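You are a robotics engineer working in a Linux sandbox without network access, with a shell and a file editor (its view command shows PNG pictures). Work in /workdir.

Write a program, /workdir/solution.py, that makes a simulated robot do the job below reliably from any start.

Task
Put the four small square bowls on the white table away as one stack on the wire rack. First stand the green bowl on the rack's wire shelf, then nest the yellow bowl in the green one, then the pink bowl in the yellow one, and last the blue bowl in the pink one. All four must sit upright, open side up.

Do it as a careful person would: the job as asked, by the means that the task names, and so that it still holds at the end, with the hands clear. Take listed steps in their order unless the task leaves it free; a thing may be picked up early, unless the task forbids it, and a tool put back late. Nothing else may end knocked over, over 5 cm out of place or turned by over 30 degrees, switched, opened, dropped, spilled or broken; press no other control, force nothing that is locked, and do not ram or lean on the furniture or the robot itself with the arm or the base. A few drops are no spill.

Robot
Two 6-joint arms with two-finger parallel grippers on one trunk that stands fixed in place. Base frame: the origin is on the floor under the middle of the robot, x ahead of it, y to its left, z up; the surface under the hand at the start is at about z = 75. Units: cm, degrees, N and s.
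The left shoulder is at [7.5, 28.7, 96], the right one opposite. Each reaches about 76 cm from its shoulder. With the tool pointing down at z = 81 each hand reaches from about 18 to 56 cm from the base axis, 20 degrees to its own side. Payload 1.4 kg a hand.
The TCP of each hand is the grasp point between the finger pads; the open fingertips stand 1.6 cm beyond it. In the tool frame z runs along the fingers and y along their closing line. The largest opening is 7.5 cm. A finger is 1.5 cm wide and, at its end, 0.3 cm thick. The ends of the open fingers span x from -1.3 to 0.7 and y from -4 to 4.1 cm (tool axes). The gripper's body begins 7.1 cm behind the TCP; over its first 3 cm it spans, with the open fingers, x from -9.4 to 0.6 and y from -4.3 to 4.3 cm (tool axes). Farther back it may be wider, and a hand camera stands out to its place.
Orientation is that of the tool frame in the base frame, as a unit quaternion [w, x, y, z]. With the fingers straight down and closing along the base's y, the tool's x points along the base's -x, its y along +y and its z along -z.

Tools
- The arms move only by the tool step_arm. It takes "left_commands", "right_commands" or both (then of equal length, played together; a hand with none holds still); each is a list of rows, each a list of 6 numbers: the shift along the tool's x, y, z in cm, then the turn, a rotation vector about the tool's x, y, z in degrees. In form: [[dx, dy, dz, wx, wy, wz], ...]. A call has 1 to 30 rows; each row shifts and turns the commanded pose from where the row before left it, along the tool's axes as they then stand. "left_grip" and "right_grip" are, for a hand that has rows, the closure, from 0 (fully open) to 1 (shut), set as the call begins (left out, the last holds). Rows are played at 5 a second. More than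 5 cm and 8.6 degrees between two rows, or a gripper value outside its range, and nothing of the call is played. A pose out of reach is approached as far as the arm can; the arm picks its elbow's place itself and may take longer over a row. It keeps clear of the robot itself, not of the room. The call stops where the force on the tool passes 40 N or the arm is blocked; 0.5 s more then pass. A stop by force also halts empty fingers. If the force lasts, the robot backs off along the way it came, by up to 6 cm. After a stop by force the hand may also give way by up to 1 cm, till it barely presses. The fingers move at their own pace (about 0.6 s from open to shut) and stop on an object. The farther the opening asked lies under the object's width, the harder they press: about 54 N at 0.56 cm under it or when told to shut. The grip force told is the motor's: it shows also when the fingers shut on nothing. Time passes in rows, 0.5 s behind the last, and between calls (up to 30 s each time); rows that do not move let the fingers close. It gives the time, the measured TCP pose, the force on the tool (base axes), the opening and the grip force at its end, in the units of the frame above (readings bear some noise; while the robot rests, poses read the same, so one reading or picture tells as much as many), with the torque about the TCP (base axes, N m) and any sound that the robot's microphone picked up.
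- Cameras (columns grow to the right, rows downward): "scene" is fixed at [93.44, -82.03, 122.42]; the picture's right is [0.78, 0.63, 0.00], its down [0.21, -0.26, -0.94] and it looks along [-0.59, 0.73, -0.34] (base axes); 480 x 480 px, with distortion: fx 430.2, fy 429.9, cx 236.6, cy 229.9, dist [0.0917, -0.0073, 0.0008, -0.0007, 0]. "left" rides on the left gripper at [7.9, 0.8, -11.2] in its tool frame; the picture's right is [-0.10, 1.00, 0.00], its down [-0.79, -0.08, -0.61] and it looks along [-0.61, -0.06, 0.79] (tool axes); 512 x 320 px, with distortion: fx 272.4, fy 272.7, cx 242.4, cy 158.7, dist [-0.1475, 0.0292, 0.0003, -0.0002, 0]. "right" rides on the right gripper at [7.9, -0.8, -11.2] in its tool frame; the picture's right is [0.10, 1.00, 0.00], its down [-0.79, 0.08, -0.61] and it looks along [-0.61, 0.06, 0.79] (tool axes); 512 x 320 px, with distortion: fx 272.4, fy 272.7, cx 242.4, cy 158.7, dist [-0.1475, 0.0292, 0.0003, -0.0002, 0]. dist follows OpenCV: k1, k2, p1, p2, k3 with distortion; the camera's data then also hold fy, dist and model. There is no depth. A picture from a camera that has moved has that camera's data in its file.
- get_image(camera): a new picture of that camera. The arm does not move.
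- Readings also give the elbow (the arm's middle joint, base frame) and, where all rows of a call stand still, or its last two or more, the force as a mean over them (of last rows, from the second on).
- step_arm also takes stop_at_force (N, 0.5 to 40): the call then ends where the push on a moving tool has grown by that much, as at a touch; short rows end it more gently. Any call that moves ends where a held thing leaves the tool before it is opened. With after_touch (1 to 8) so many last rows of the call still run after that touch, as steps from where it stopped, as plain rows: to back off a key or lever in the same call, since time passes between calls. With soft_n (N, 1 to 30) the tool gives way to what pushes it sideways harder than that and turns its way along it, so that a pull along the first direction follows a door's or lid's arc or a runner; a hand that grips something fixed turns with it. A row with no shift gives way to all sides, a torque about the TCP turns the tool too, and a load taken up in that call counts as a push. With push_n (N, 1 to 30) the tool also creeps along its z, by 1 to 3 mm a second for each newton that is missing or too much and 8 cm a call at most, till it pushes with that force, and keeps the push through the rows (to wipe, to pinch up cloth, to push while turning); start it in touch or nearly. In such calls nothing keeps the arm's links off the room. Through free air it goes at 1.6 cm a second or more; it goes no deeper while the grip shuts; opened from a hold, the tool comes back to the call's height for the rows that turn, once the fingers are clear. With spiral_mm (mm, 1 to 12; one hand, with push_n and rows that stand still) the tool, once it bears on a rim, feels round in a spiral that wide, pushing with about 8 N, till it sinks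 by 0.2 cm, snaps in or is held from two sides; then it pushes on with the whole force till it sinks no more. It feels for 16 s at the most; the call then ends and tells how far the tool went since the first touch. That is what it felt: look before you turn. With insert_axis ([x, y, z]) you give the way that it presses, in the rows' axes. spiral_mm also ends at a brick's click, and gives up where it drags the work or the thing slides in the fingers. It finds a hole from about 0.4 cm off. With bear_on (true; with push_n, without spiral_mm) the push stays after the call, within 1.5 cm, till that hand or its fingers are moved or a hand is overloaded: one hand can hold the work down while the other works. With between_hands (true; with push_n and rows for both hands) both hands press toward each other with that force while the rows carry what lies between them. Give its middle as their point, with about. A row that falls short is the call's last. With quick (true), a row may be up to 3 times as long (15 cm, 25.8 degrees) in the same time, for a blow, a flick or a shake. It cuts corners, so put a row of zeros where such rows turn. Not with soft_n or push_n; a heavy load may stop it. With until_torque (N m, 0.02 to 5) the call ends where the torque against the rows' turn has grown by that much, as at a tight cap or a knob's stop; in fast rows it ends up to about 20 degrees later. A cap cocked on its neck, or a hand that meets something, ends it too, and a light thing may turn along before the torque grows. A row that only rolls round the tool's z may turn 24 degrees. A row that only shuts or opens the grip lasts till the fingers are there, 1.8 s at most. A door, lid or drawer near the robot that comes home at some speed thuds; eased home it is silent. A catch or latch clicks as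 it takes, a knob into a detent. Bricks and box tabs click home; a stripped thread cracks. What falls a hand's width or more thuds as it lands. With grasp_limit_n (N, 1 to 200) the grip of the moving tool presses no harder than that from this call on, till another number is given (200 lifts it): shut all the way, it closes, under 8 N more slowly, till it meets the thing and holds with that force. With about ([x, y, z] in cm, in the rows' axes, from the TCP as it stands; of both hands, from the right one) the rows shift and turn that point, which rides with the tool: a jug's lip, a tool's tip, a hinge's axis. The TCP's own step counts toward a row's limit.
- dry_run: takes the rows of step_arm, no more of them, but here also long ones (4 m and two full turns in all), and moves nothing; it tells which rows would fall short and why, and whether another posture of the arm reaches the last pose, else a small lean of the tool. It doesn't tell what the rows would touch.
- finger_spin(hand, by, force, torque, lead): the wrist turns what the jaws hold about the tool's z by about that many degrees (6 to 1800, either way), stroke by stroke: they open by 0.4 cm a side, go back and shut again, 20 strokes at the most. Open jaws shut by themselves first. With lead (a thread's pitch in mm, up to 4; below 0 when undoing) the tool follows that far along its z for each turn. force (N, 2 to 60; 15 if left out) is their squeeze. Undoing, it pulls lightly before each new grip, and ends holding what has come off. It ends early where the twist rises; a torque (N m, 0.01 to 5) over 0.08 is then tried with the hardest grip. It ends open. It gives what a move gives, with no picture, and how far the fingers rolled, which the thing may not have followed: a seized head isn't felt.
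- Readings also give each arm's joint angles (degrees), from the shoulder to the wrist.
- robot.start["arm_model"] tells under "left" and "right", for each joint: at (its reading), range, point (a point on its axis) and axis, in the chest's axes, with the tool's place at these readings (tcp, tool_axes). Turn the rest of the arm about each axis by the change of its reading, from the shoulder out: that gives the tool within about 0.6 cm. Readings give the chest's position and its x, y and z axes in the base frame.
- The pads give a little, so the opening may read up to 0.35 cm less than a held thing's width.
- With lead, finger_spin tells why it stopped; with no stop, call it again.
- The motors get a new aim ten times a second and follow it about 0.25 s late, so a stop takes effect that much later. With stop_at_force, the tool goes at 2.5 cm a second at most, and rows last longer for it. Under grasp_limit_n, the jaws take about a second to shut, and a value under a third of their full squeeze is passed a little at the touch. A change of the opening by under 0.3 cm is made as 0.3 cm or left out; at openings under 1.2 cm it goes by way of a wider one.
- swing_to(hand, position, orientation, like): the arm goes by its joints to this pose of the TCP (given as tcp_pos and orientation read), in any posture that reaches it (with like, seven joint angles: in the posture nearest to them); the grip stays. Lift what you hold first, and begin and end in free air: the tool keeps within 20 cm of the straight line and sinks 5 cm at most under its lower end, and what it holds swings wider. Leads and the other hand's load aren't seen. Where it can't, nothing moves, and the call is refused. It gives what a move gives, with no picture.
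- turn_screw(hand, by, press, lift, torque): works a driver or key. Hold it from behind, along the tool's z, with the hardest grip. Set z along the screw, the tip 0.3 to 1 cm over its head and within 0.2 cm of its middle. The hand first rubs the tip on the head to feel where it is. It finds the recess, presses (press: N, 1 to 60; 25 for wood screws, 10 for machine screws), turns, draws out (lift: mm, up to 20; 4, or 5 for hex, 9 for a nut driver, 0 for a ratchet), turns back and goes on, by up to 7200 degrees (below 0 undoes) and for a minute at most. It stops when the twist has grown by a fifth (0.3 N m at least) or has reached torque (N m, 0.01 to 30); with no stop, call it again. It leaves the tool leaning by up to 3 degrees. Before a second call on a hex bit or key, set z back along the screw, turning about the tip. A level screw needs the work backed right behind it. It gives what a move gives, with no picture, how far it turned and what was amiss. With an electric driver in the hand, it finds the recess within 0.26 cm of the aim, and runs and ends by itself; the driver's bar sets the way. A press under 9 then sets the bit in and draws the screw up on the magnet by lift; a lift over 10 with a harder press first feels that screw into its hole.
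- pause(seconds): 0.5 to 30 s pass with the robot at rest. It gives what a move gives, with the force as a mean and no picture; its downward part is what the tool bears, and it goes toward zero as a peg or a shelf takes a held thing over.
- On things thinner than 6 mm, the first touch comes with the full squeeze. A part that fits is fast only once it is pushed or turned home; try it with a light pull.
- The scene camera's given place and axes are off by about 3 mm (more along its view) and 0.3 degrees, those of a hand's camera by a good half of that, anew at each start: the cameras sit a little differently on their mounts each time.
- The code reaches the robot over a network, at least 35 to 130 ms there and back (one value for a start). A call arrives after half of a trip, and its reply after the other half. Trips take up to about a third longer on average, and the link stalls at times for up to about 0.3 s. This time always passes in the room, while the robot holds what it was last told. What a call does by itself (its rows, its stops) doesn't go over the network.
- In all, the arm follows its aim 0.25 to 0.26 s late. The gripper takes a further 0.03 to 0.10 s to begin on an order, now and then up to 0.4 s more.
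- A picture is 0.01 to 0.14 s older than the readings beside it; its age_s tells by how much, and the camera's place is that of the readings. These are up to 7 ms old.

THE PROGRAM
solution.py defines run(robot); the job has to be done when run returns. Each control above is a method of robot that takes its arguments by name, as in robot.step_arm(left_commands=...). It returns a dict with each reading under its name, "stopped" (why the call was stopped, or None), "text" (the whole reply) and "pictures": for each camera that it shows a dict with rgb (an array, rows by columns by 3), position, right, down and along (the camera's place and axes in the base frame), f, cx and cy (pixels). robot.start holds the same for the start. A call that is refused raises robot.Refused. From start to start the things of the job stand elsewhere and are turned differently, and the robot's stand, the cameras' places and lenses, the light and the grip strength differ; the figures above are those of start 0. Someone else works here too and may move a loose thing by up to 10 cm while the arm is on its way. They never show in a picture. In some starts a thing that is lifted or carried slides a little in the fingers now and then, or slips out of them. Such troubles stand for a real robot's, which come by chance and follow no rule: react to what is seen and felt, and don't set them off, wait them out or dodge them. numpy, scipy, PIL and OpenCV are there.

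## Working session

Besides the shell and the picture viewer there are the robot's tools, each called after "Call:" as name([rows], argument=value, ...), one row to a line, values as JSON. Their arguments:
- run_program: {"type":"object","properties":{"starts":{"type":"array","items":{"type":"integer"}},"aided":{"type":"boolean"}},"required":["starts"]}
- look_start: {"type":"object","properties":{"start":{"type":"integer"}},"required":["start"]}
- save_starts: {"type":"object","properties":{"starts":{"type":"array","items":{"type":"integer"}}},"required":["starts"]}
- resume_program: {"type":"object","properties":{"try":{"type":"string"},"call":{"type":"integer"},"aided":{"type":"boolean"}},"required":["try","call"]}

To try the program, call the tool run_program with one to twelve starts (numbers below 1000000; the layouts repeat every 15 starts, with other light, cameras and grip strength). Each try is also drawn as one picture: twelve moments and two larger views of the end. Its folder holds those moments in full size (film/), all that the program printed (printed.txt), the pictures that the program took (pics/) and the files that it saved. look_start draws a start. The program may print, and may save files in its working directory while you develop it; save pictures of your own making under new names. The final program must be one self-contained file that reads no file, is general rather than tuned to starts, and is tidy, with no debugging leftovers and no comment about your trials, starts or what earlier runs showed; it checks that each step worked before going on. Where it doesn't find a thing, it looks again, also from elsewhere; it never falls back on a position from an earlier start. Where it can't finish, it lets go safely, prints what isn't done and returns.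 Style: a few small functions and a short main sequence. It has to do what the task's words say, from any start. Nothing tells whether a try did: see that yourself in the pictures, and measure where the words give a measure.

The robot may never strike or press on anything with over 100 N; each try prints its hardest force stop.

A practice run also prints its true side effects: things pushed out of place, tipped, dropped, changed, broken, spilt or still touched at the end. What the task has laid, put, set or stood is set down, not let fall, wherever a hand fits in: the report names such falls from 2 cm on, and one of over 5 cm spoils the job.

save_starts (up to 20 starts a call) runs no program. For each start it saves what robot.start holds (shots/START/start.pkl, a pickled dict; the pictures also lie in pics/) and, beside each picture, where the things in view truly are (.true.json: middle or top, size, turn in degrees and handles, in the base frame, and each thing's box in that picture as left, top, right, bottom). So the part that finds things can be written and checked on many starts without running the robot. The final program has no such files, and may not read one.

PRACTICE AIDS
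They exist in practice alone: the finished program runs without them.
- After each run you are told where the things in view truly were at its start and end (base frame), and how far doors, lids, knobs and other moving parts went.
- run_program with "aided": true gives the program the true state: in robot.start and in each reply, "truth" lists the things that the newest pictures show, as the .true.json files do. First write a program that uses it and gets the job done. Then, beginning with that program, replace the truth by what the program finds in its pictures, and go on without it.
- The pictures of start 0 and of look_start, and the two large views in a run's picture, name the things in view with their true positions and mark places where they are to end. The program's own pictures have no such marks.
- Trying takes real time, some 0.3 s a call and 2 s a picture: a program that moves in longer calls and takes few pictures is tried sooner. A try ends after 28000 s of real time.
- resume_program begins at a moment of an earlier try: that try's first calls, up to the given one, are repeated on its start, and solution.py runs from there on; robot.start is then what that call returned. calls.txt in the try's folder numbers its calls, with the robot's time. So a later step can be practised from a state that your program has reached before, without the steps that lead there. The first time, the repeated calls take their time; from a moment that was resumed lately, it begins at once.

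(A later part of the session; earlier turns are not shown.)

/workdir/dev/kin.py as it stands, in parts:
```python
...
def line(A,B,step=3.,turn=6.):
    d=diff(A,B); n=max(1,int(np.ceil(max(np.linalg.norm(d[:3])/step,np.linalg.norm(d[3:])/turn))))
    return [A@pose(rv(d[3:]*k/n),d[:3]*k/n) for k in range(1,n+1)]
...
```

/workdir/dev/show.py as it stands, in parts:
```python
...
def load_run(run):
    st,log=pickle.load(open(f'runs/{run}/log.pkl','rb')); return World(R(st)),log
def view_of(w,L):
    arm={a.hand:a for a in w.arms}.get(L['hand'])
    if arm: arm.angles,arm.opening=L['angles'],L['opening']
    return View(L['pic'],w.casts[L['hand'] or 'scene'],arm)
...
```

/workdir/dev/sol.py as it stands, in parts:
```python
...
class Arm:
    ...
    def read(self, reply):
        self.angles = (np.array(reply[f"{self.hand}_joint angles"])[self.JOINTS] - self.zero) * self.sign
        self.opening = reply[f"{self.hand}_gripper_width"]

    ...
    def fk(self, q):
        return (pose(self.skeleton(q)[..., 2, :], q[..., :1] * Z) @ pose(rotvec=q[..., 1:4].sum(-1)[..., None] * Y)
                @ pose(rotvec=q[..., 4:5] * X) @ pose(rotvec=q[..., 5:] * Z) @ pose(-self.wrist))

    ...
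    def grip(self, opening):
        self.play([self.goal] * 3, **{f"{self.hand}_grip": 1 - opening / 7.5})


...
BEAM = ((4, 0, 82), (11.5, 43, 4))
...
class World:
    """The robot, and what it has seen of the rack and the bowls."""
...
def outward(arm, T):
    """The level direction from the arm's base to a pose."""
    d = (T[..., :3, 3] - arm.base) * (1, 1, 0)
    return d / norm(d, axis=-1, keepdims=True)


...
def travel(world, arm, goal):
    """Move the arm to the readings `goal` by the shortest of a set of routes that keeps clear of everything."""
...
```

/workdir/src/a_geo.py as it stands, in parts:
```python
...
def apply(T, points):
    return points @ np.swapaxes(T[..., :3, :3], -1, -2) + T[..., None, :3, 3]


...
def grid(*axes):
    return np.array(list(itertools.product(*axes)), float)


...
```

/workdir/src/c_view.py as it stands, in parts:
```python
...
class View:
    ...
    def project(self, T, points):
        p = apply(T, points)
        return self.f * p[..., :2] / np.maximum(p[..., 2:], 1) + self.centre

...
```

```bash
cd /workdir && grep -v "obs " runs/009_start9/log.txt | cut -c1-200 | grep -n -B9 -A3 "TROUBLE" | grep -v "err \[" | head -120
```

```text
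111-   settle 0.25 0.18/0.2 -> 0.18/0.2 in 0 slack 7.1 lead [-0.15  0.5   0.2  -0.2   0.25 -0.25]
112-LOOK 10 call 38 right ['blue', 'pink', 'yellow'] cpu 0.1 cal [-0.25  0.22 -0.11 -0.94 -2.22  1.48 -0.1  -0.3   0.35] [-0.11  0.16 -0.1  -0.58 -0.36  0.  ]
116-       truth [([43.7, -52.4, 92.1], -30.0, 0)]
117-   call 39 right 3 rows t 85.7 tcp [23.81, -20.6, 79.25] F [-0.1, 0.6, 2.7] w 0.24 54.8  
118-   call 40 right 7 rows t 87.7 tcp [23.9, -20.65, 82.39] F [-1.5, 0.4, -14.4] w 0.58 55.0  
119-   call 41 right 1 rows t 88.4 tcp [23.85, -20.6, 82.84] F [-1.7, 0.2, -15.2] w 0.65 54.9  
120:!! TROUBLE in pick the right arm was stopped (it fell short)
121->> free_hands
122->> set_down right
123-   call 42 right 7 rows t 90.4 tcp [25.64, -24.73, 85.45] F [-3.0, 0.3, -1.6] w 0.24 54.7  
124-   call 43 right 1 rows t 91.2 tcp [25.79, -24.6, 85.09] F [0.0, -0.3, 1.7] w 0.24 55.4  
125:!! TROUBLE in set_down the right arm was stopped (it fell short)
126:!! TROUBLE in free_hands the right arm was stopped (it fell short)
127->> free_hands
128->> set_down right
129-   call 44 right 14 rows t 94.6 tcp [27.93, -21.02, 83.66] F [-1.7, -1.3, 1.2] w 0.24 54.9  
--
295-   call 112 right 1 rows t 178.7 tcp [15.11, -50.65, 78.75] F [0.6, -3.3, -0.9] w 2.96 0.0  
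296-   call 113 right 1 rows t 179.4 tcp [15.32, -50.66, 78.86] F [-0.6, 1.7, 0.7] w 2.96 0.1  
297-   call 114 right 1 rows t 180.1 tcp [15.4, -50.75, 78.87] F [-0.6, 0.3, -2.3] w 2.96 0.1  
298-   settle 0.25 0.87/1.2 -> 0.21/0.4 in 3 slack 11.0 lead [ 1.08 -0.29 -0.67 -0.06 -0.94 -0.01]
299-LOOK 26 call 115 right ['blue'] cpu 0.1 cal [-0.45 -0.02 -0.12 -0.69 -2.23  1.2  -0.1  -0.36  0.26] [ 0.02  0.02 -0.01 -0.03  0.02 -0.03]
301-       truth [([43.7, -52.4, 92.1], -30.0, 0), ([43.7, -52.4, 93.1], 60.0, 0), ([43.7, -52.4, 94.0], 150.0, 0)]
302-   call 116 right 3 rows t 181.6 tcp [15.45, -50.79, 78.85] F [-0.3, -1.0, 0.4] w 0.27 54.6  
303-   call 117 right 7 rows t 183.6 tcp [15.29, -50.69, 82.1] F [3.9, -1.2, -18.5] w 0.75 55.4  
304:!! TROUBLE in pick the right arm was stopped (it fell short)
305->> free_hands
306->> set_down right
307-   call 118 right 23 rows t 188.8 tcp [17.6, -64.55, 84.55] F [-1.4, 6.8, -0.2] w 0.27 55.1  
--
327-   call 133 right 1 rows t 203.0 tcp [16.75, -64.98, 85.6] F [-0.3, -1.3, 0.9] w 2.96 0.2  
328-   call 134 right 1 rows t 203.8 tcp [16.79, -64.74, 85.31] F [-0.6, 0.3, 1.2] w 2.96 0.0  
329-   call 135 right 1 rows t 204.5 tcp [16.9, -64.67, 85.26] F [0.3, 0.3, 3.1] w 2.96 0.0  
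330-   settle 1 1.60/3.3 -> 1.26/2.7 in 4 slack 11.8 lead [ 1.47  1.5   1.19 -1.5  -0.09 -0.79]
331-   call 136 right 3 rows t 205.7 tcp [16.91, -64.66, 85.26] F [-0.7, 1.0, 1.8] w 2.96 0.1  
332-   call 137 left 3 rows t 206.8 tcp [23.93, 48.07, 102.24] F [-0.2, 0.1, 0.7] w 2.99 0.1  
333-   call 138 right 3 rows t 208.0 tcp [16.91, -64.65, 85.25] F [-1.3, 0.0, 0.0] w 2.96 0.1  
334->> locate blue
335-   call 139 right 11 rows t 210.8 tcp [17.09, -53.1, 104.88] F [-0.5, -1.2, -1.8] w 2.96 0.1  
336:!! TROUBLE in locate the right arm was stopped (it fell short)
337->> free_hands
338-   call 140 left 3 rows t 211.9 tcp [23.93, 48.08, 102.24] F [0.5, 0.7, 0.4] w 2.99 0.1  
339-   call 141 right 3 rows t 213.1 tcp [17.1, -53.11, 104.89] F [0.4, -1.1, -1.2] w 2.96 0.1  
```

View /workdir/runs/009_start9/film.png

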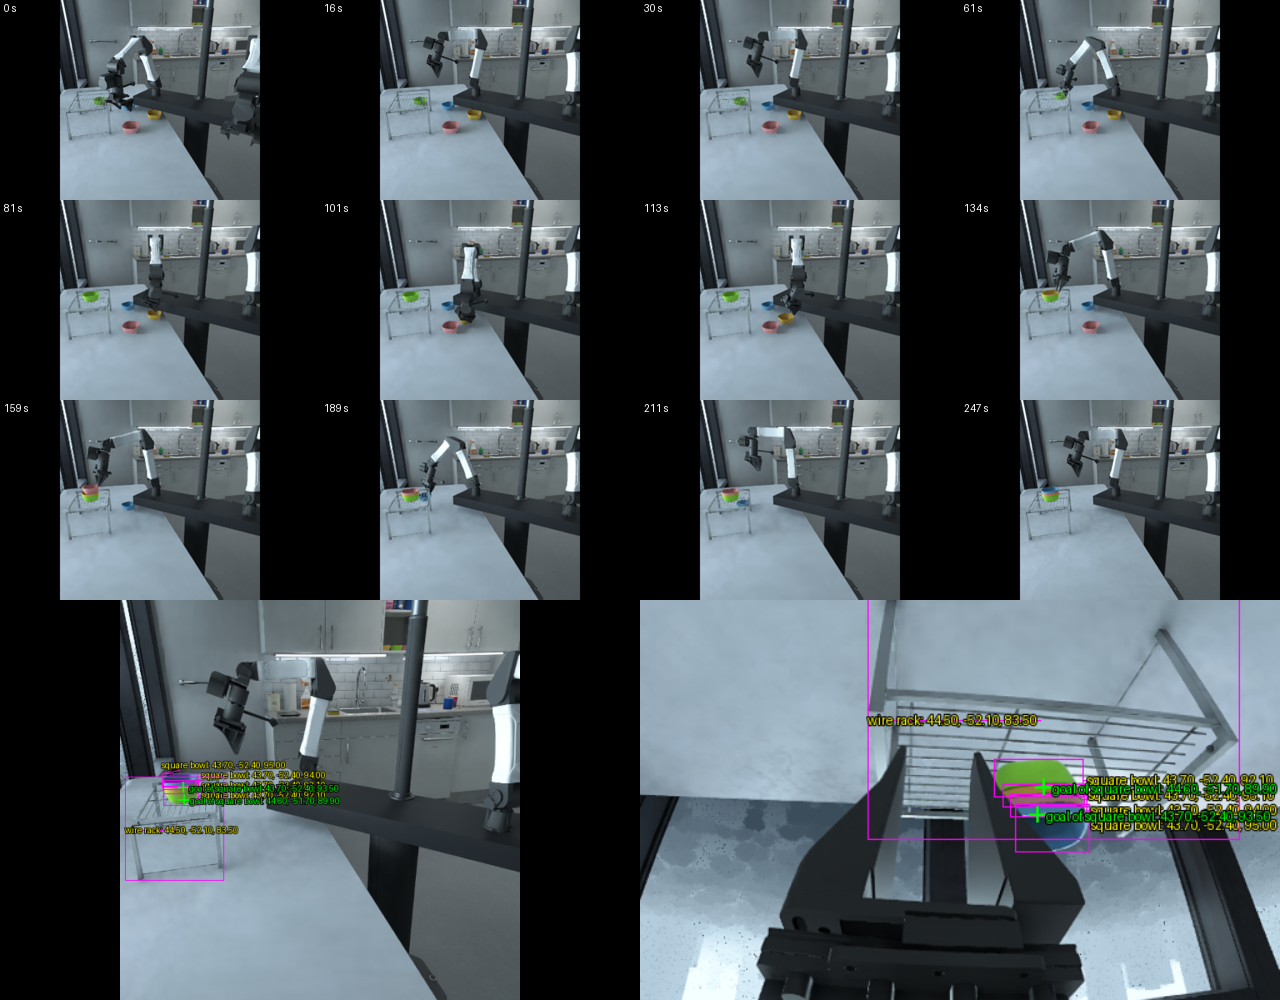

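```bash
cd /workdir && cat > dev/beam.py <<'E'
import sys; sys.path.insert(0,'dev')
from show import *
w,log=load_run(sys.argv[1]); tiles=[]
mid,half=np.array(BEAM[0]),np.array(BEAM[1])
C=mid+grid((-1,1),(-1,1),(-1,1))*half
E=[(i,j) for i in range(8) for j in range(i) if bin(i^j).count('1')==1]
for i in map(int,sys.argv[2:]):
    L=log[i]; v=view_of(w,L); im=np.clip(255*(v.image/255)**0.6,0,255).astype(np.uint8); im=Image.fromarray(im); D=ImageDraw.Draw(im)
    for a,b in E:
        P=apply(inv(L['camera']),np.linspace(C[a],C[b],60)); P=P[P[:,2]>2]
        if len(P)>1: D.line(v.project(np.eye(4),P).ravel().tolist(),fill='red')
    D.text((4,4),f"{i} {L['hand']} {L['seen']}",fill='red'); tiles.append(im)
W,H=max(t.size[0] for t in tiles),max(t.size[1] for t in tiles); n=2; M=Image.new('RGB',(W*n,H*((len(tiles)+n-1)//n)))
for i,t in enumerate(tiles): M.paste(t,(W*(i%n),H*(i//n)))
M.save('dev/z.png')
E
python dev/beam.py 009_start9 0 9 10 25 26 2; grep -rl "short" runs/*/printed.txt runs/*/calls.txt | head; sed -n 36,46p runs/009_start9/calls.txt | cut -c1-300; grep -h -i "short" runs/00[3-6]*/printed.txt | head -5 | cut -c1-600
```

```text
runs/003_start29/printed.txt
runs/006_start0/printed.txt
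runs/006_start4/printed.txt
runs/009_start9/printed.txt
36 81.8 s get_image
37 84.2 s step_arm
38 84.3 s get_image
39 85.7 s step_arm
40 87.7 s step_arm
41 88.4 s step_arm
42 90.4 s step_arm
43 91.2 s step_arm
44 94.6 s step_arm
45 94.6 s get_image
46 96.8 s step_arm
{'stopped': None, 'text': 'left hand would fall short: row 1 (row 1: joint 4 at its end (1 is at the shoulder); short by 57.0 cm and 0.0 degrees; no clear posture reaches the last pose from here)', 'left hand would fall short': 'row 1 (row 1: joint 4 at its end (1 is at the shoulder); short by 57.0 cm and 0.0 degrees; no clear posture reaches the last pose from here)', 'truth': [{'name': 'square bowl', 'centre': [56.8, -40.0, 77.2], 'size': [9.4, 9.4, 4.4], 'yaw': -178.0, 'tilt': 0, 'foot_top_z': [75.0, 79.4]}, {'name': 'wire rack', 'top': [68.1, -9.1, 89.9], 'size': [29.0, 18.8], 'yaw': -90.0
    raise Trouble(f"the {self.hand} arm was stopped ({reply['stopped'] or 'it fell short'})")
<run_path>.Trouble: the left arm was stopped (it fell short)
    raise Trouble(f"the {self.hand} arm was stopped ({reply['stopped'] or 'it fell short'})")
<run_path>.Trouble: the left arm was stopped (it fell short)
```

View /workdir/dev/z.png

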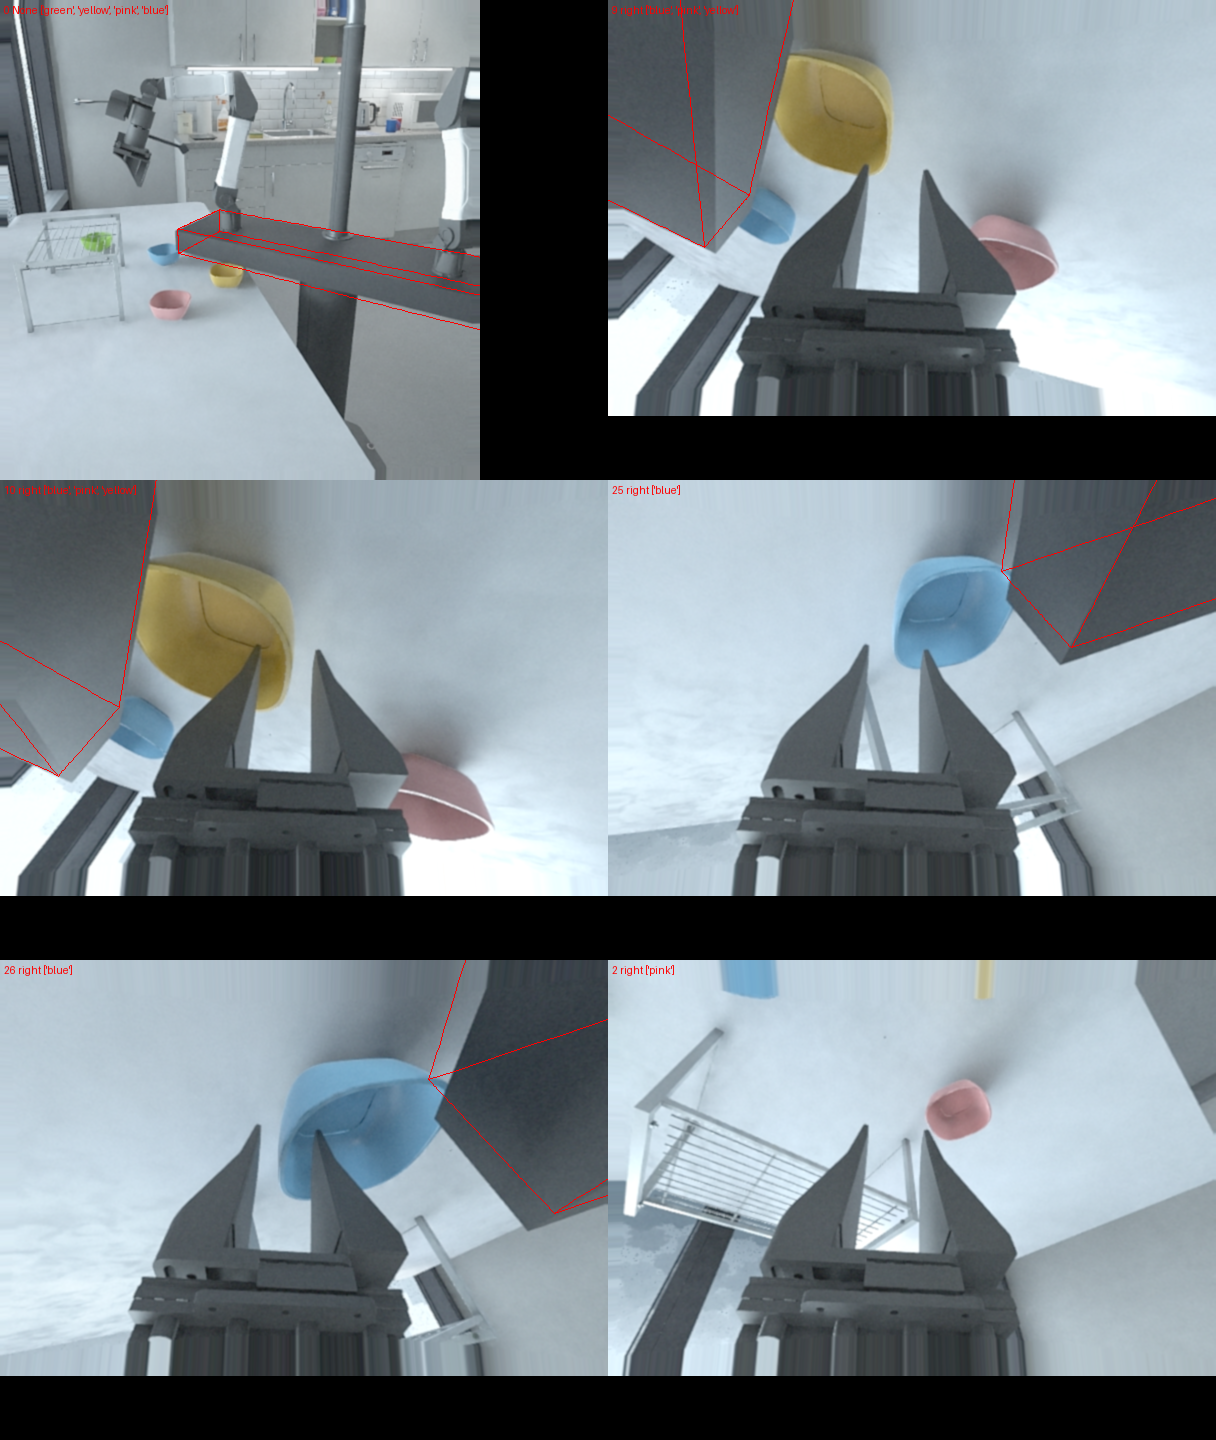

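```bash
cd /workdir && cat > dev/beam2.py <<'E'
import sys; sys.path.insert(0,'dev')
from show import *
w,log=load_run('009_start9')
for obs in ({9:(141,199),10:(120,232),25:(398,120),26:(435,160)},{9:(108,251),10:(70,303),25:(453,184),26:(527,270)}):
    A=np.zeros((3,3)); b=np.zeros(3); rays=[]
    for i,p in obs.items():
        L=log[i]; v=view_of(w,L); C=L['camera']; d=C[:3,:3]@np.r_[(np.array(p)-v.centre)/v.f,1]; d/=norm(d); M=np.eye(3)-np.outer(d,d); A+=M; b+=M@C[:3,3]; rays.append((M,C[:3,3]))
    P=np.linalg.solve(A,b); print(P,[norm(M@(P-c)).round(2) for M,c in rays])
for a in w.arms: print(a.base,a.shoulder,a.lengths,a.wrist,a.limits)
E
python dev/beam2.py
cat > dev/x2.py <<'E'

def run(robot):
    w = World(robot); arm = w.arms[0]
    def show(tag, r):
        arm.read(r); print(tag, 'stopped', r['stopped'], r['left_tcp_pos'], np.round(arm.angles, 1), [k for k in r if k not in ('truth',) and not k.startswith(('left_', 'right_'))]); print('    TEXT', r['text'][:330].replace('\n', ' | '))
    travel(w, arm, np.array([20., 25, 50, 70, 0, 0])); print(arm.angles, arm.fk(arm.angles)[:3, 3])
    R = arm.fk(arm.goal)[:3, :3]; out = R.T @ outward(arm, arm.fk(arm.goal))
    row = lambda d: [[*(d * out).tolist(), 0, 0, 0]]
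    show('far', robot.step_arm(left_commands=row(2) * 10))
    show('zero', robot.step_arm(left_commands=row(0) * 2))
    show('back', robot.step_arm(left_commands=row(-2) * 2))
    r = robot.step_arm(left_commands=row(-2) * 2); show('back', r)
    try:
        show('swing', robot.swing_to(hand='left', position=r['left_tcp_pos'], orientation=r['left_orientation']))
    except robot.Refused as e: print('refused', e)
    show('zero', robot.step_arm(left_commands=row(0) * 2))
    arm.goal, arm.lead = arm.angles, np.zeros(6)
    g = np.array([20., 0, 100, 80, 0, 0]); travel(w, arm, g); print('miss', arm.angles - g, arm.lead, arm.fk(arm.angles)[:3, 3])
    arm.grip(0); print('empty', arm.opening)
    h = arm.fk(arm.angles)[2, 3] - 76.6
    n = int(h) + 8
    show('down', robot.step_arm(left_commands=[[0, 0, 1, 0, 0, 0]] * min(n, 30)))
    show('zero', robot.step_arm(left_commands=row(0) * 2))
    show('up', robot.step_arm(left_commands=[[0, 0, -1, 0, 0, 0]] * 5))
    show('up', robot.step_arm(left_commands=[[0, 0, -1, 0, 0, 0]] * 5))
E
cat dev/sol.py dev/x2.py > solution.py
```

```text
[ 16.42068587 -42.90388113  78.99958263] [np.float64(0.74), np.float64(0.8), np.float64(0.72), np.float64(0.82)]
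[ 16.6675356  -43.28454548  85.98910842] [np.float64(0.26), np.float64(0.11), np.float64(0.1), np.float64(0.11)]
[ 6.   30.01  0.  ] [ 2.000028 96.      ] [26.39472098 25.2298155   7.39961732] [-4.39918488e+00  3.56210688e-03 -1.66308513e+01] [[-173.00102873  -88.00897787  -11.76712959  -74.22043579  -87.99756729
  -117.99679845]
 [ 147.99897127  117.99102213  161.23287041  101.77956421   88.00243271
   118.00320155]]
[  6.   -29.99   0.  ] [ 2.000034 96.      ] [26.40361577 25.22267186  7.40195797] [-4.39684264e+00 -4.26527637e-03 -1.66261412e+01] [[-148.00649751  -88.00118868  -11.74527928  -74.25439458  -87.99998087
  -118.00922434]
 [ 172.99350249  117.99881132  161.25472072  101.74560542   88.00001913
   117.99077566]]
```

Call:
run_program(starts=[1], aided=true)

```text
start 1: the program ran to its end; ended at 24 s after 13 calls; force stops 0; side effects: none; picture: runs/010_start1/film.png
truly, at the start (base frame, cm): square bowl middle [46.1, -53.6, 77.2], turned -14.0 degrees; wire rack top [67.3, -29.0, 89.9], turned -135.0 degrees; square bowl middle [36.7, -3.9, 77.2], turned 75.0 degrees; green bowl top [46.1, -53.6, 75.4], turned -14.0 degrees; square bowl middle [59.8, -4.4, 77.2], turned -69.0 degrees; yellow bowl top [36.7, -3.9, 75.4], turned 75.0 degrees; square bowl middle [46.1, -19.6, 77.2], turned 105.0 degrees; pink bowl top [59.8, -4.4, 75.4], turned -69.0 degrees
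truly, at the end (base frame, cm): square bowl middle [46.1, -53.6, 77.2], turned -14.0 degrees; wire rack top [67.3, -29.0, 89.9], turned -135.0 degrees; square bowl middle [36.7, -3.9, 77.2], turned 75.0 degrees; green bowl top [46.1, -53.6, 75.4], turned -14.0 degrees; square bowl middle [59.8, -4.4, 77.2], turned -69.0 degrees; yellow bowl top [36.7, -3.9, 75.4], turned 75.0 degrees; square bowl middle [46.1, -19.6, 77.2], turned 105.0 degrees; pink bowl top [59.8, -4.4, 75.4], turned -69.0 degrees
.4, 0.1] | left_elbow: [16.89, 34.0
miss [ 0.01791194  0.00390195 -0.55019693  0.1422807   0.4053109   0.207932  ] [-0.15       -0.5         0.2         0.2         0.25        0.18413599] [27.31795992 37.67292406 94.22596382]
empty 0.0
down stopped None [27.06, 37.48, 69.33] [1.980e+01 3.720e+01 1.225e+02 2.010e+01 3.000e-01 1.000e-01] ['stopped', 'text', 't', "left joints allow a turn about the tool's z of", 'chest position', 'chest axes', 'pictures']
    TEXT t: 19.7 | left_tcp_pos: [27.06, 37.48, 69.33] | left_orientation: [0.002, -0.171, 0.985, -0.002] | left_force: [-2.6, -0.9, 3.4] | left_ft_torque: [-0.04, 0.05, -0.04] | left_gripper_width: 0.0 | left_finger_force: 44.2 | left_joint angles: [-19.8, 37.2, 0.0, 136.3, 6.4, 89.7, -0.1] | left_elbow: [22.9, 36.08, 117.01] | right_tcp_pos: [18.18, -53
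zero stopped None [27.07, 37.48, 69.34] [1.980e+01 3.720e+01 1.225e+02 2.010e+01 3.000e-01 1.000e-01] ['stopped', 'text', 't', "left joints allow a turn about the tool's z of", 'chest position', 'chest axes', 'pictures']
    TEXT t: 20.7 | left_tcp_pos: [27.07, 37.48, 69.34] | left_orientation: [0.002, -0.171, 0.985, -0.002] | left_force: [-1.7, 0.4, 1.5] | left_mean force: [-2.0, -0.54, 2.36] | left_ft_torque: [-0.03, 0.02, 0.01] | left_gripper_width: 0.0 | left_finger_force: 44.2 | left_joint angles: [-19.8, 37.2, 0.0, 136.3, 6.4, 89.7, -0.1] | left_elbow: [22.9, 36.08,
up stopped None [26.97, 37.4, 73.98] [ 19.7  26.6 122.5  31.2   0.3   0. ] ['stopped', 'text', 't', "left joints allow a turn about the tool's z of", 'chest position', 'chest axes', 'pictures']
    TEXT t: 22.3 | left_tcp_pos: [26.97, 37.4, 73.98] | left_orientation: [-0.002, -0.171, 0.985, -0.003] | left_force: [0.7, 0.3, -1.8] | left_ft_torque: [0.02, -0.02, -0.06] | left_gripper_width: 0.0 | left_finger_force: 44.1 | left_joint angles: [-19.7, 26.6, 0.0, 136.3, 17.5, 89.7, 0.0] | left_elbow: [18.99, 34.71, 119.6] | right_tcp_pos: [18.19, -53.
up stopped None [26.79, 37.37, 78.89] [ 19.8  16.4 120.5  43.4   0.3   0. ] ['stopped', 'text', 't', "left joints allow a turn about the tool's z of", 'chest position', 'chest axes', 'pictures']
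    TEXT t: 23.9 | left_tcp_pos: [26.79, 37.37, 78.89] | left_orientation: [-0.004, -0.171, 0.985, -0.003] | left_force: [-0.7, 0.9, -2.9] | left_ft_torque: [0.03, -0.09, 0.02] | left_gripper_width: 0.0 | left_finger_force: 44.8 | left_joint angles: [-19.8, 16.4, 0.0, 134.3, 29.7, 89.7, 0.0] | left_elbow: [14.87, 33.21, 121.3] | right_tcp_pos: [18.19, -53
```

```bash
cd /workdir && head -16 runs/010_start1/printed.txt | cut -c1-520
```

```text
[20.01791194 25.20390195 49.84980307 70.4422807  -0.2946891  -0.092068  ] [ 50.69542031  46.38163729 104.12179345]
far stopped None [56.69, 48.67, 104.33] [20.1 52.7  2.2 89.5 -0.3  0. ] ['stopped', 'text', 't', 'left hand out of reach, approached as far as the arm can', "left joints allow a turn about the tool's z of", 'chest position', 'chest axes', 'pictures']
    TEXT t: 4.7 | left_tcp_pos: [56.69, 48.67, 104.33] | left_orientation: [0.3, -0.168, 0.937, 0.056] | left_force: [0.0, 0.1, -0.2] | left_ft_torque: [-0.01, -0.01, 0.01] | left_gripper_width: 7.49 | left_finger_force: 0.0 | left_joint angles: [-20.1, 52.7, 0.0, 16.0, 75.8, 90.3, 0.0] | left_elbow: [27.62, 37.92, 111.99] | left hand out of reach, approa
zero stopped None [56.69, 48.68, 104.33] [20.1 52.7  2.2 89.5 -0.3  0. ] ['stopped', 'text', 't', "left joints allow a turn about the tool's z of", 'chest position', 'chest axes', 'pictures']
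    TEXT t: 5.7 | left_tcp_pos: [56.69, 48.68, 104.33] | left_orientation: [0.3, -0.168, 0.937, 0.056] | left_force: [-0.6, -0.3, 0.1] | left_mean force: [-1.11, -0.63, 0.31] | left_ft_torque: [0.02, -0.02, 0.02] | left_gripper_width: 7.49 | left_finger_force: 0.0 | left_joint angles: [-20.1, 52.7, 0.0, 16.0, 75.8, 90.3, 0.0] | left_elbow: [27.62, 37.92, 
back stopped None [53.09, 47.27, 103.51] [20.  32.3 40.3 72.9 -0.4 -0.1] ['stopped', 'text', 't', "left joints allow a turn about the tool's z of", 'chest position', 'chest axes', 'pictures']
    TEXT t: 6.7 | left_tcp_pos: [53.09, 47.27, 103.51] | left_orientation: [0.291, -0.168, 0.94, 0.054] | left_force: [11.2, 4.2, 5.6] | left_ft_torque: [0.01, 0.07, -0.04] | left_gripper_width: 7.49 | left_finger_force: 0.1 | left_joint angles: [-20.0, 32.3, 0.0, 54.1, 59.2, 90.4, 0.1] | left_elbow: [21.09, 35.5, 118.3] | right_tcp_pos: [18.19, -53.55, 1
back stopped None [49.34, 45.92, 103.63] [20.1 21.3 56.4 67.9 -0.3 -0.1] ['stopped', 'text', 't', "left joints allow a turn about the tool's z of", 'chest position', 'chest axes', 'pictures']
    TEXT t: 7.7 | left_tcp_pos: [49.34, 45.92, 103.63] | left_orientation: [0.29, -0.168, 0.941, 0.054] | left_force: [6.9, 3.1, 3.6] | left_ft_torque: [0.0, 0.03, 0.0] | left_gripper_width: 7.49 | left_finger_force: 0.1 | left_joint angles: [-20.1, 21.3, 0.0, 70.2, 54.2, 90.3, 0.1] | left_elbow: [16.89, 34.01, 120.6] | right_tcp_pos: [18.18, -53.56, 103.
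swing stopped None [49.28, 45.91, 103.47] [20.1 21.4 56.5 67.9 -0.4 -0.1] ['stopped', 'text', 't', 'chest position', 'chest axes', 'pictures']
    TEXT t: 8.5 | left_tcp_pos: [49.28, 45.91, 103.47] | left_orientation: [0.287, -0.168, 0.941, 0.053] | left_force: [-1.6, -0.4, -1.4] | left_ft_torque: [0.01, -0.02, 0.0] | left_gripper_width: 7.49 | left_finger_force: 0.1 | left_joint angles: [-20.1, 21.4, 0.0, 70.3, 54.2, 90.4, 0.1] | left_elbow: [16.89, 34.01, 120.6] | right_tcp_pos: [18.18, -53.56
zero stopped None [49.28, 45.91, 103.48] [20.1 21.4 56.5 67.9 -0.4 -0.1] ['stopped', 'text', 't', "left joints allow a turn about the tool's z of", 'chest position', 'chest axes', 'pictures']
    TEXT t: 9.5 | left_tcp_pos: [49.28, 45.91, 103.48] | left_orientation: [0.288, -0.168, 0.941, 0.054] | left_force: [-1.6, -0.8, -1.3] | left_mean force: [-1.64, -0.84, -1.24] | left_ft_torque: [0.02, 0.01, 0.01] | left_gripper_width: 7.49 | left_finger_force: 0.1 | left_joint angles: [-20.1, 21.4, 0.0, 70.3, 54.2, 90.4, 0.1] | left_elbow: [16.89, 34.0
miss [ 0.01791194  0.00390195 -0.55019693  0.1422807   0.4053109   0.207932  ] [-0.15       -0.5         0.2         0.2         0.25        0.18413599] [27.31795992 37.67292406 94.22596382]
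empty 0.0
down stopped None [27.06, 37.48, 69.33] [1.980e+01 3.720e+01 1.225e+02 2.010e+01 3.000e-01 1.000e-01] ['stopped', 'text', 't', "left joints allow a turn about the tool's z of", 'chest position', 'chest axes', 'pictures']
```

```bash
cd /workdir && grep -v "settle\|^   call" runs/009_start3/log.txt | cut -c1-200 | sed -n '/>> pick right green/,/>> pick left pink/p'; python dev/show.py 009_start3 7 8 9 12 13 14 15
```

```text
>> pick right green
        obs green ok [355.     0.97   0.     0.99   0.89   0.23   1.86]
LOOK 4 call 19 right ['green'] cpu 0.1 cal [-0.29 -0.02 -0.03 -2.2  -0.09  0.01 -0.64  0.01  0.37] [ 0.04 -0.06 -0.03  0.03  0.08  0.04]
       green (72.14 -22.30 75.00 yaw 64.7 tilt 0.3) err [ 0.83 -0.09  0.  ] yaw 0.7 truetilt 0 z [75.0, 79.4] 
       truth []
        obs green ok [462.     0.99   0.     0.99   0.84   0.31   2.16]
LOOK 5 call 23 right ['green'] cpu 0.1 cal [-0.18  0.04 -0.11 -2.1  -0.02  0.07 -0.6   0.09  0.27] [ 0.13  0.05  0.13  0.06 -0.02 -0.08]
       green (72.03 -22.17 75.01 yaw 64.9 tilt 0.3) err [0.72 0.03 0.01] yaw 0.9 truetilt 0 z [75.0, 79.4] 
       truth []
        obs green ok [417.     1.     0.     0.99   0.77   0.26   2.49]
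LOOK 6 call 28 right ['green'] cpu 0.1 cal [-0.18  0.04 -0.11 -2.1  -0.02  0.07 -0.6   0.09  0.27] [0. 0. 0. 0. 0. 0.]
       green (70.27 -22.29 79.80 yaw 66.0 tilt 1.7) err [0.62 0.05 0.3 ] yaw -1.0 truetilt 2 z [79.3, 84.1] inhand [ 0.15 -0.06  0.25  0.9   1.36  0.79]
       truth [([69.6, -22.3, 81.7], -23.0, 2)]
>> set_down right
        obs green ok [418.     1.     0.     1.     0.77   0.13   2.11]
LOOK 7 call 30 right ['green'] cpu 0.1 cal [-0.18  0.04 -0.11 -2.1  -0.02  0.07 -0.6   0.09  0.27] [0. 0. 0. 0. 0. 0.]
       green (65.06 0.72 94.82 yaw 91.1 tilt 1.0) err [0.56 0.16 0.42] yaw -0.9 truetilt 1 z [94.3, 98.9] inhand [ 0.19 -0.05  0.24  0.68  1.44  1.43]
       truth [([64.5, 0.6, 96.6], 2.0, 1)]
        obs green ok [365.     0.95   0.     0.98   0.89   0.46   1.17]
LOOK 8 call 36 right ['green'] cpu 0.1 cal [-0.16  0.06 -0.03 -2.17 -0.02  0.08 -0.59  0.13  0.27] [ 0.11 -0.04  0.08  0.03  0.03 -0.02]
       green (66.38 1.54 89.94 yaw 91.1 tilt 1.1) err [0.62 0.16 0.04] yaw -0.9 truetilt 0 z [89.9, 94.3] 
       truth [([65.8, 1.4, 92.1], 2.0, 0)]
>> in_place green
<< in_place (np.True_, [-6.02, 2.12, 14.94], 1.1) cpu 0.0
>> in_place yellow
<< in_place (np.False_, [13.57, 37.8, -15.43], 0.2) cpu 0.0
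>> choose yellow
<< choose ('left', (array([ 1., 55.]), np.int64(0)), False) cpu 0.0
>> pick left yellow
        obs blue ok [145.     1.     0.     0.93   0.83   0.15   7.93]
        obs pink ok [407.     0.93   0.     0.98   0.76   0.49   1.52]
        obs yellow ok [366.     1.     0.     0.99   0.93   0.12   0.9 ]
        obs green NO [195.     0.56   0.     0.57]
LOOK 9 call 39 left ['blue', 'pink', 'yellow', 'green'] cpu 0.2 cal [ 0.54 -0.23 -0.25  1.05  1.48  3.86  0.3   0.19 -0.07] [-0.12  0.06 -0.06 -0.28 -0.11  0.05]
       green (65.63 1.47 89.90 yaw 35.6 tilt 0.0) err [-0.17  0.07  0.  ] yaw 33.6 truetilt 0 z [89.9, 94.3] 
       yellow (27.83 14.13 75.01 yaw 5.2 tilt 0.0) err [0.13 0.03 0.01] yaw -0.8 truetilt 0 z [75.0, 79.4] 
       pink (46.95 17.68 74.96 yaw 52.2 tilt 0.2) err [ 0.15 -0.02 -0.04] yaw 0.2 truetilt 0 z [75.0, 79.4] 
       blue (48.90 -5.44 75.01 yaw 8.1 tilt 0.2) err [ 0.3  -0.04  0.01] yaw 0.1 truetilt 0 z [75.0, 79.4] 
       truth [([65.8, 1.4, 92.1], 2.0, 0)]
        obs blue ok [199.     0.97   0.     0.94   0.91   0.54   0.87]
        obs pink ok [242.     0.99   0.     0.97   0.25   0.18   1.37]
        obs yellow ok [443.     0.95   0.     0.99   0.8    0.3    2.62]
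        obs green NO [260.     0.18   0.     0.64]
LOOK 10 call 41 left ['blue', 'pink', 'yellow'] cpu 0.2 cal [ 0.49 -0.18 -0.29  1.13  1.45  3.72  0.33  0.22 -0.  ] [-0.    0.04 -0.12 -0.1   0.13 -0.27]
       yellow (27.79 14.04 75.01 yaw 4.7 tilt 0.1) err [ 0.09 -0.06  0.01] yaw -1.3 truetilt 0 z [75.0, 79.4] 
       pink (46.93 17.64 74.96 yaw 52.1 tilt 0.2) err [ 0.13 -0.06 -0.04] yaw 0.1 truetilt 0 z [75.0, 79.4] 
       blue (48.87 -5.50 75.02 yaw 8.0 tilt 0.2) err [ 0.28 -0.11  0.02] yaw 0.0 truetilt 0 z [75.0, 79.4] 
       truth [([65.8, 1.4, 92.1], 2.0, 0)]
        obs blue ok [195.     1.     0.     0.94   0.91   0.23   0.92]
        obs pink ok [206.     0.74   0.     0.95   0.16   1.43   3.43]
        obs green NO [187.     0.44   0.     0.66]
        obs yellow ok [408.     0.99   0.     0.99   0.76   0.14   0.84]
LOOK 11 call 44 left ['blue', 'pink', 'yellow'] cpu 0.2 cal [ 0.51 -0.17 -0.32  1.16  1.37  3.68  0.28  0.14  0.03] [-0.05 -0.09  0.05 -0.04  0.18 -0.15]
       yellow (26.23 14.69 79.59 yaw 4.6 tilt 0.7) err [ 0.03 -0.09  0.09] yaw 0.6 truetilt 1 z [79.4, 83.9] inhand [ 0.02 -0.04 -0.03 -0.11  1.14 -1.16]
       pink (46.93 17.62 74.96 yaw 52.5 tilt 0.1) err [ 0.12 -0.08 -0.04] yaw 0.5 truetilt 0 z [75.0, 79.4] 
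       blue (48.87 -5.54 75.02 yaw 8.2 tilt 0.3) err [ 0.28 -0.15  0.02] yaw 0.2 truetilt 0 z [75.0, 79.4] 
       truth [([65.8, 1.4, 92.1], 2.0, 0), ([26.2, 14.8, 81.7], 4.0, 1)]
>> nest left
        obs green ok [128.     0.61   0.01   0.97   0.14   1.85   6.3 ]
        obs yellow ok [275.     0.93   0.     0.99   0.48   0.28   1.85]
LOOK 12 call 47 left ['green', 'yellow'] cpu 0.1 cal [ 0.52 -0.04 -0.29  1.08  1.39  3.74  0.3   0.12  0.1 ] [ 0.06 -0.06  0.01 -0.05  0.04  0.07]
       green (65.44 1.58 89.89 yaw 35.4 tilt 0.3) err [-0.37  0.19 -0.01] yaw 33.4 truetilt 0 z [89.9, 94.3] 
       yellow (64.18 1.83 95.80 yaw 125.3 tilt 0.8) err [0.5 0.4 0.3] yaw 0.3 truetilt 2 z [95.3, 100.0] inhand [ 0.03 -0.02 -0.09  0.21  1.09 -1.19]
       truth [([65.8, 1.4, 92.1], 2.0, 0), ([63.7, 1.4, 97.7], 125.0, 2)]
        obs green ok [167.     0.73   0.     0.98   0.24   1.16  19.69]
        obs yellow ok [230.     0.94   0.     0.99   0.41   0.26   1.54]
LOOK 13 call 51 left ['green', 'yellow'] cpu 0.1 cal [ 0.33  0.29 -0.75  1.13  1.36  3.62  0.13  0.12  0.1 ] [ 0.48 -0.23 -0.31  0.05  0.1   0.17]
       green (65.44 1.65 89.89 yaw 35.5 tilt 0.7) err [ 0.04  0.17 -0.01] yaw 31.5 truetilt 3 z [89.7, 94.6] 
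       yellow (64.55 1.09 93.62 yaw 125.3 tilt 0.3) err [ 0.06 -0.21  0.42] yaw 0.3 truetilt 1 z [93.1, 97.7] inhand [ 0.03 -0.01 -0.12  0.4   0.83 -1.18]
       truth [([65.4, 1.5, 92.1], 4.0, 3), ([64.5, 1.3, 95.4], 125.0, 1)]
        obs yellow ok [199.     0.83   0.     0.97   0.43   0.71   2.15]
        obs green ok [129.     0.97   0.     0.99   0.31   0.26   7.28]
LOOK 14 call 56 left ['yellow', 'green'] cpu 0.1 cal [ 0.37  0.46 -0.71  1.02  1.44  3.68  0.13  0.11  0.16] [ 0.29  0.08  0.19 -0.09  0.1   0.03]
       green (65.43 2.11 89.90 yaw 29.4 tilt 0.6) err [0.13 0.13 0.  ] yaw 16.4 truetilt 0 z [89.9, 94.3] 
       yellow (65.73 1.92 91.35 yaw 29.5 tilt 0.6) err [ 0.41 -0.06 -0.15] yaw -5.5 truetilt 1 z [91.5, 96.0] 
       truth [([65.3, 2.0, 92.1], 13.0, 0), ([65.3, 2.0, 93.7], 125.0, 1)]
>> in_place yellow
<< in_place (np.True_, [0.16, -0.32, 1.44], 0.6) cpu 0.0
>> in_place pink
<< in_place (np.False_, [-8.73, 23.01, -16.14], 0.2) cpu 0.0
>> choose pink
<< choose ('left', (array([-1., 50.]), np.int64(2)), False) cpu 0.0
>> pick left pink
```

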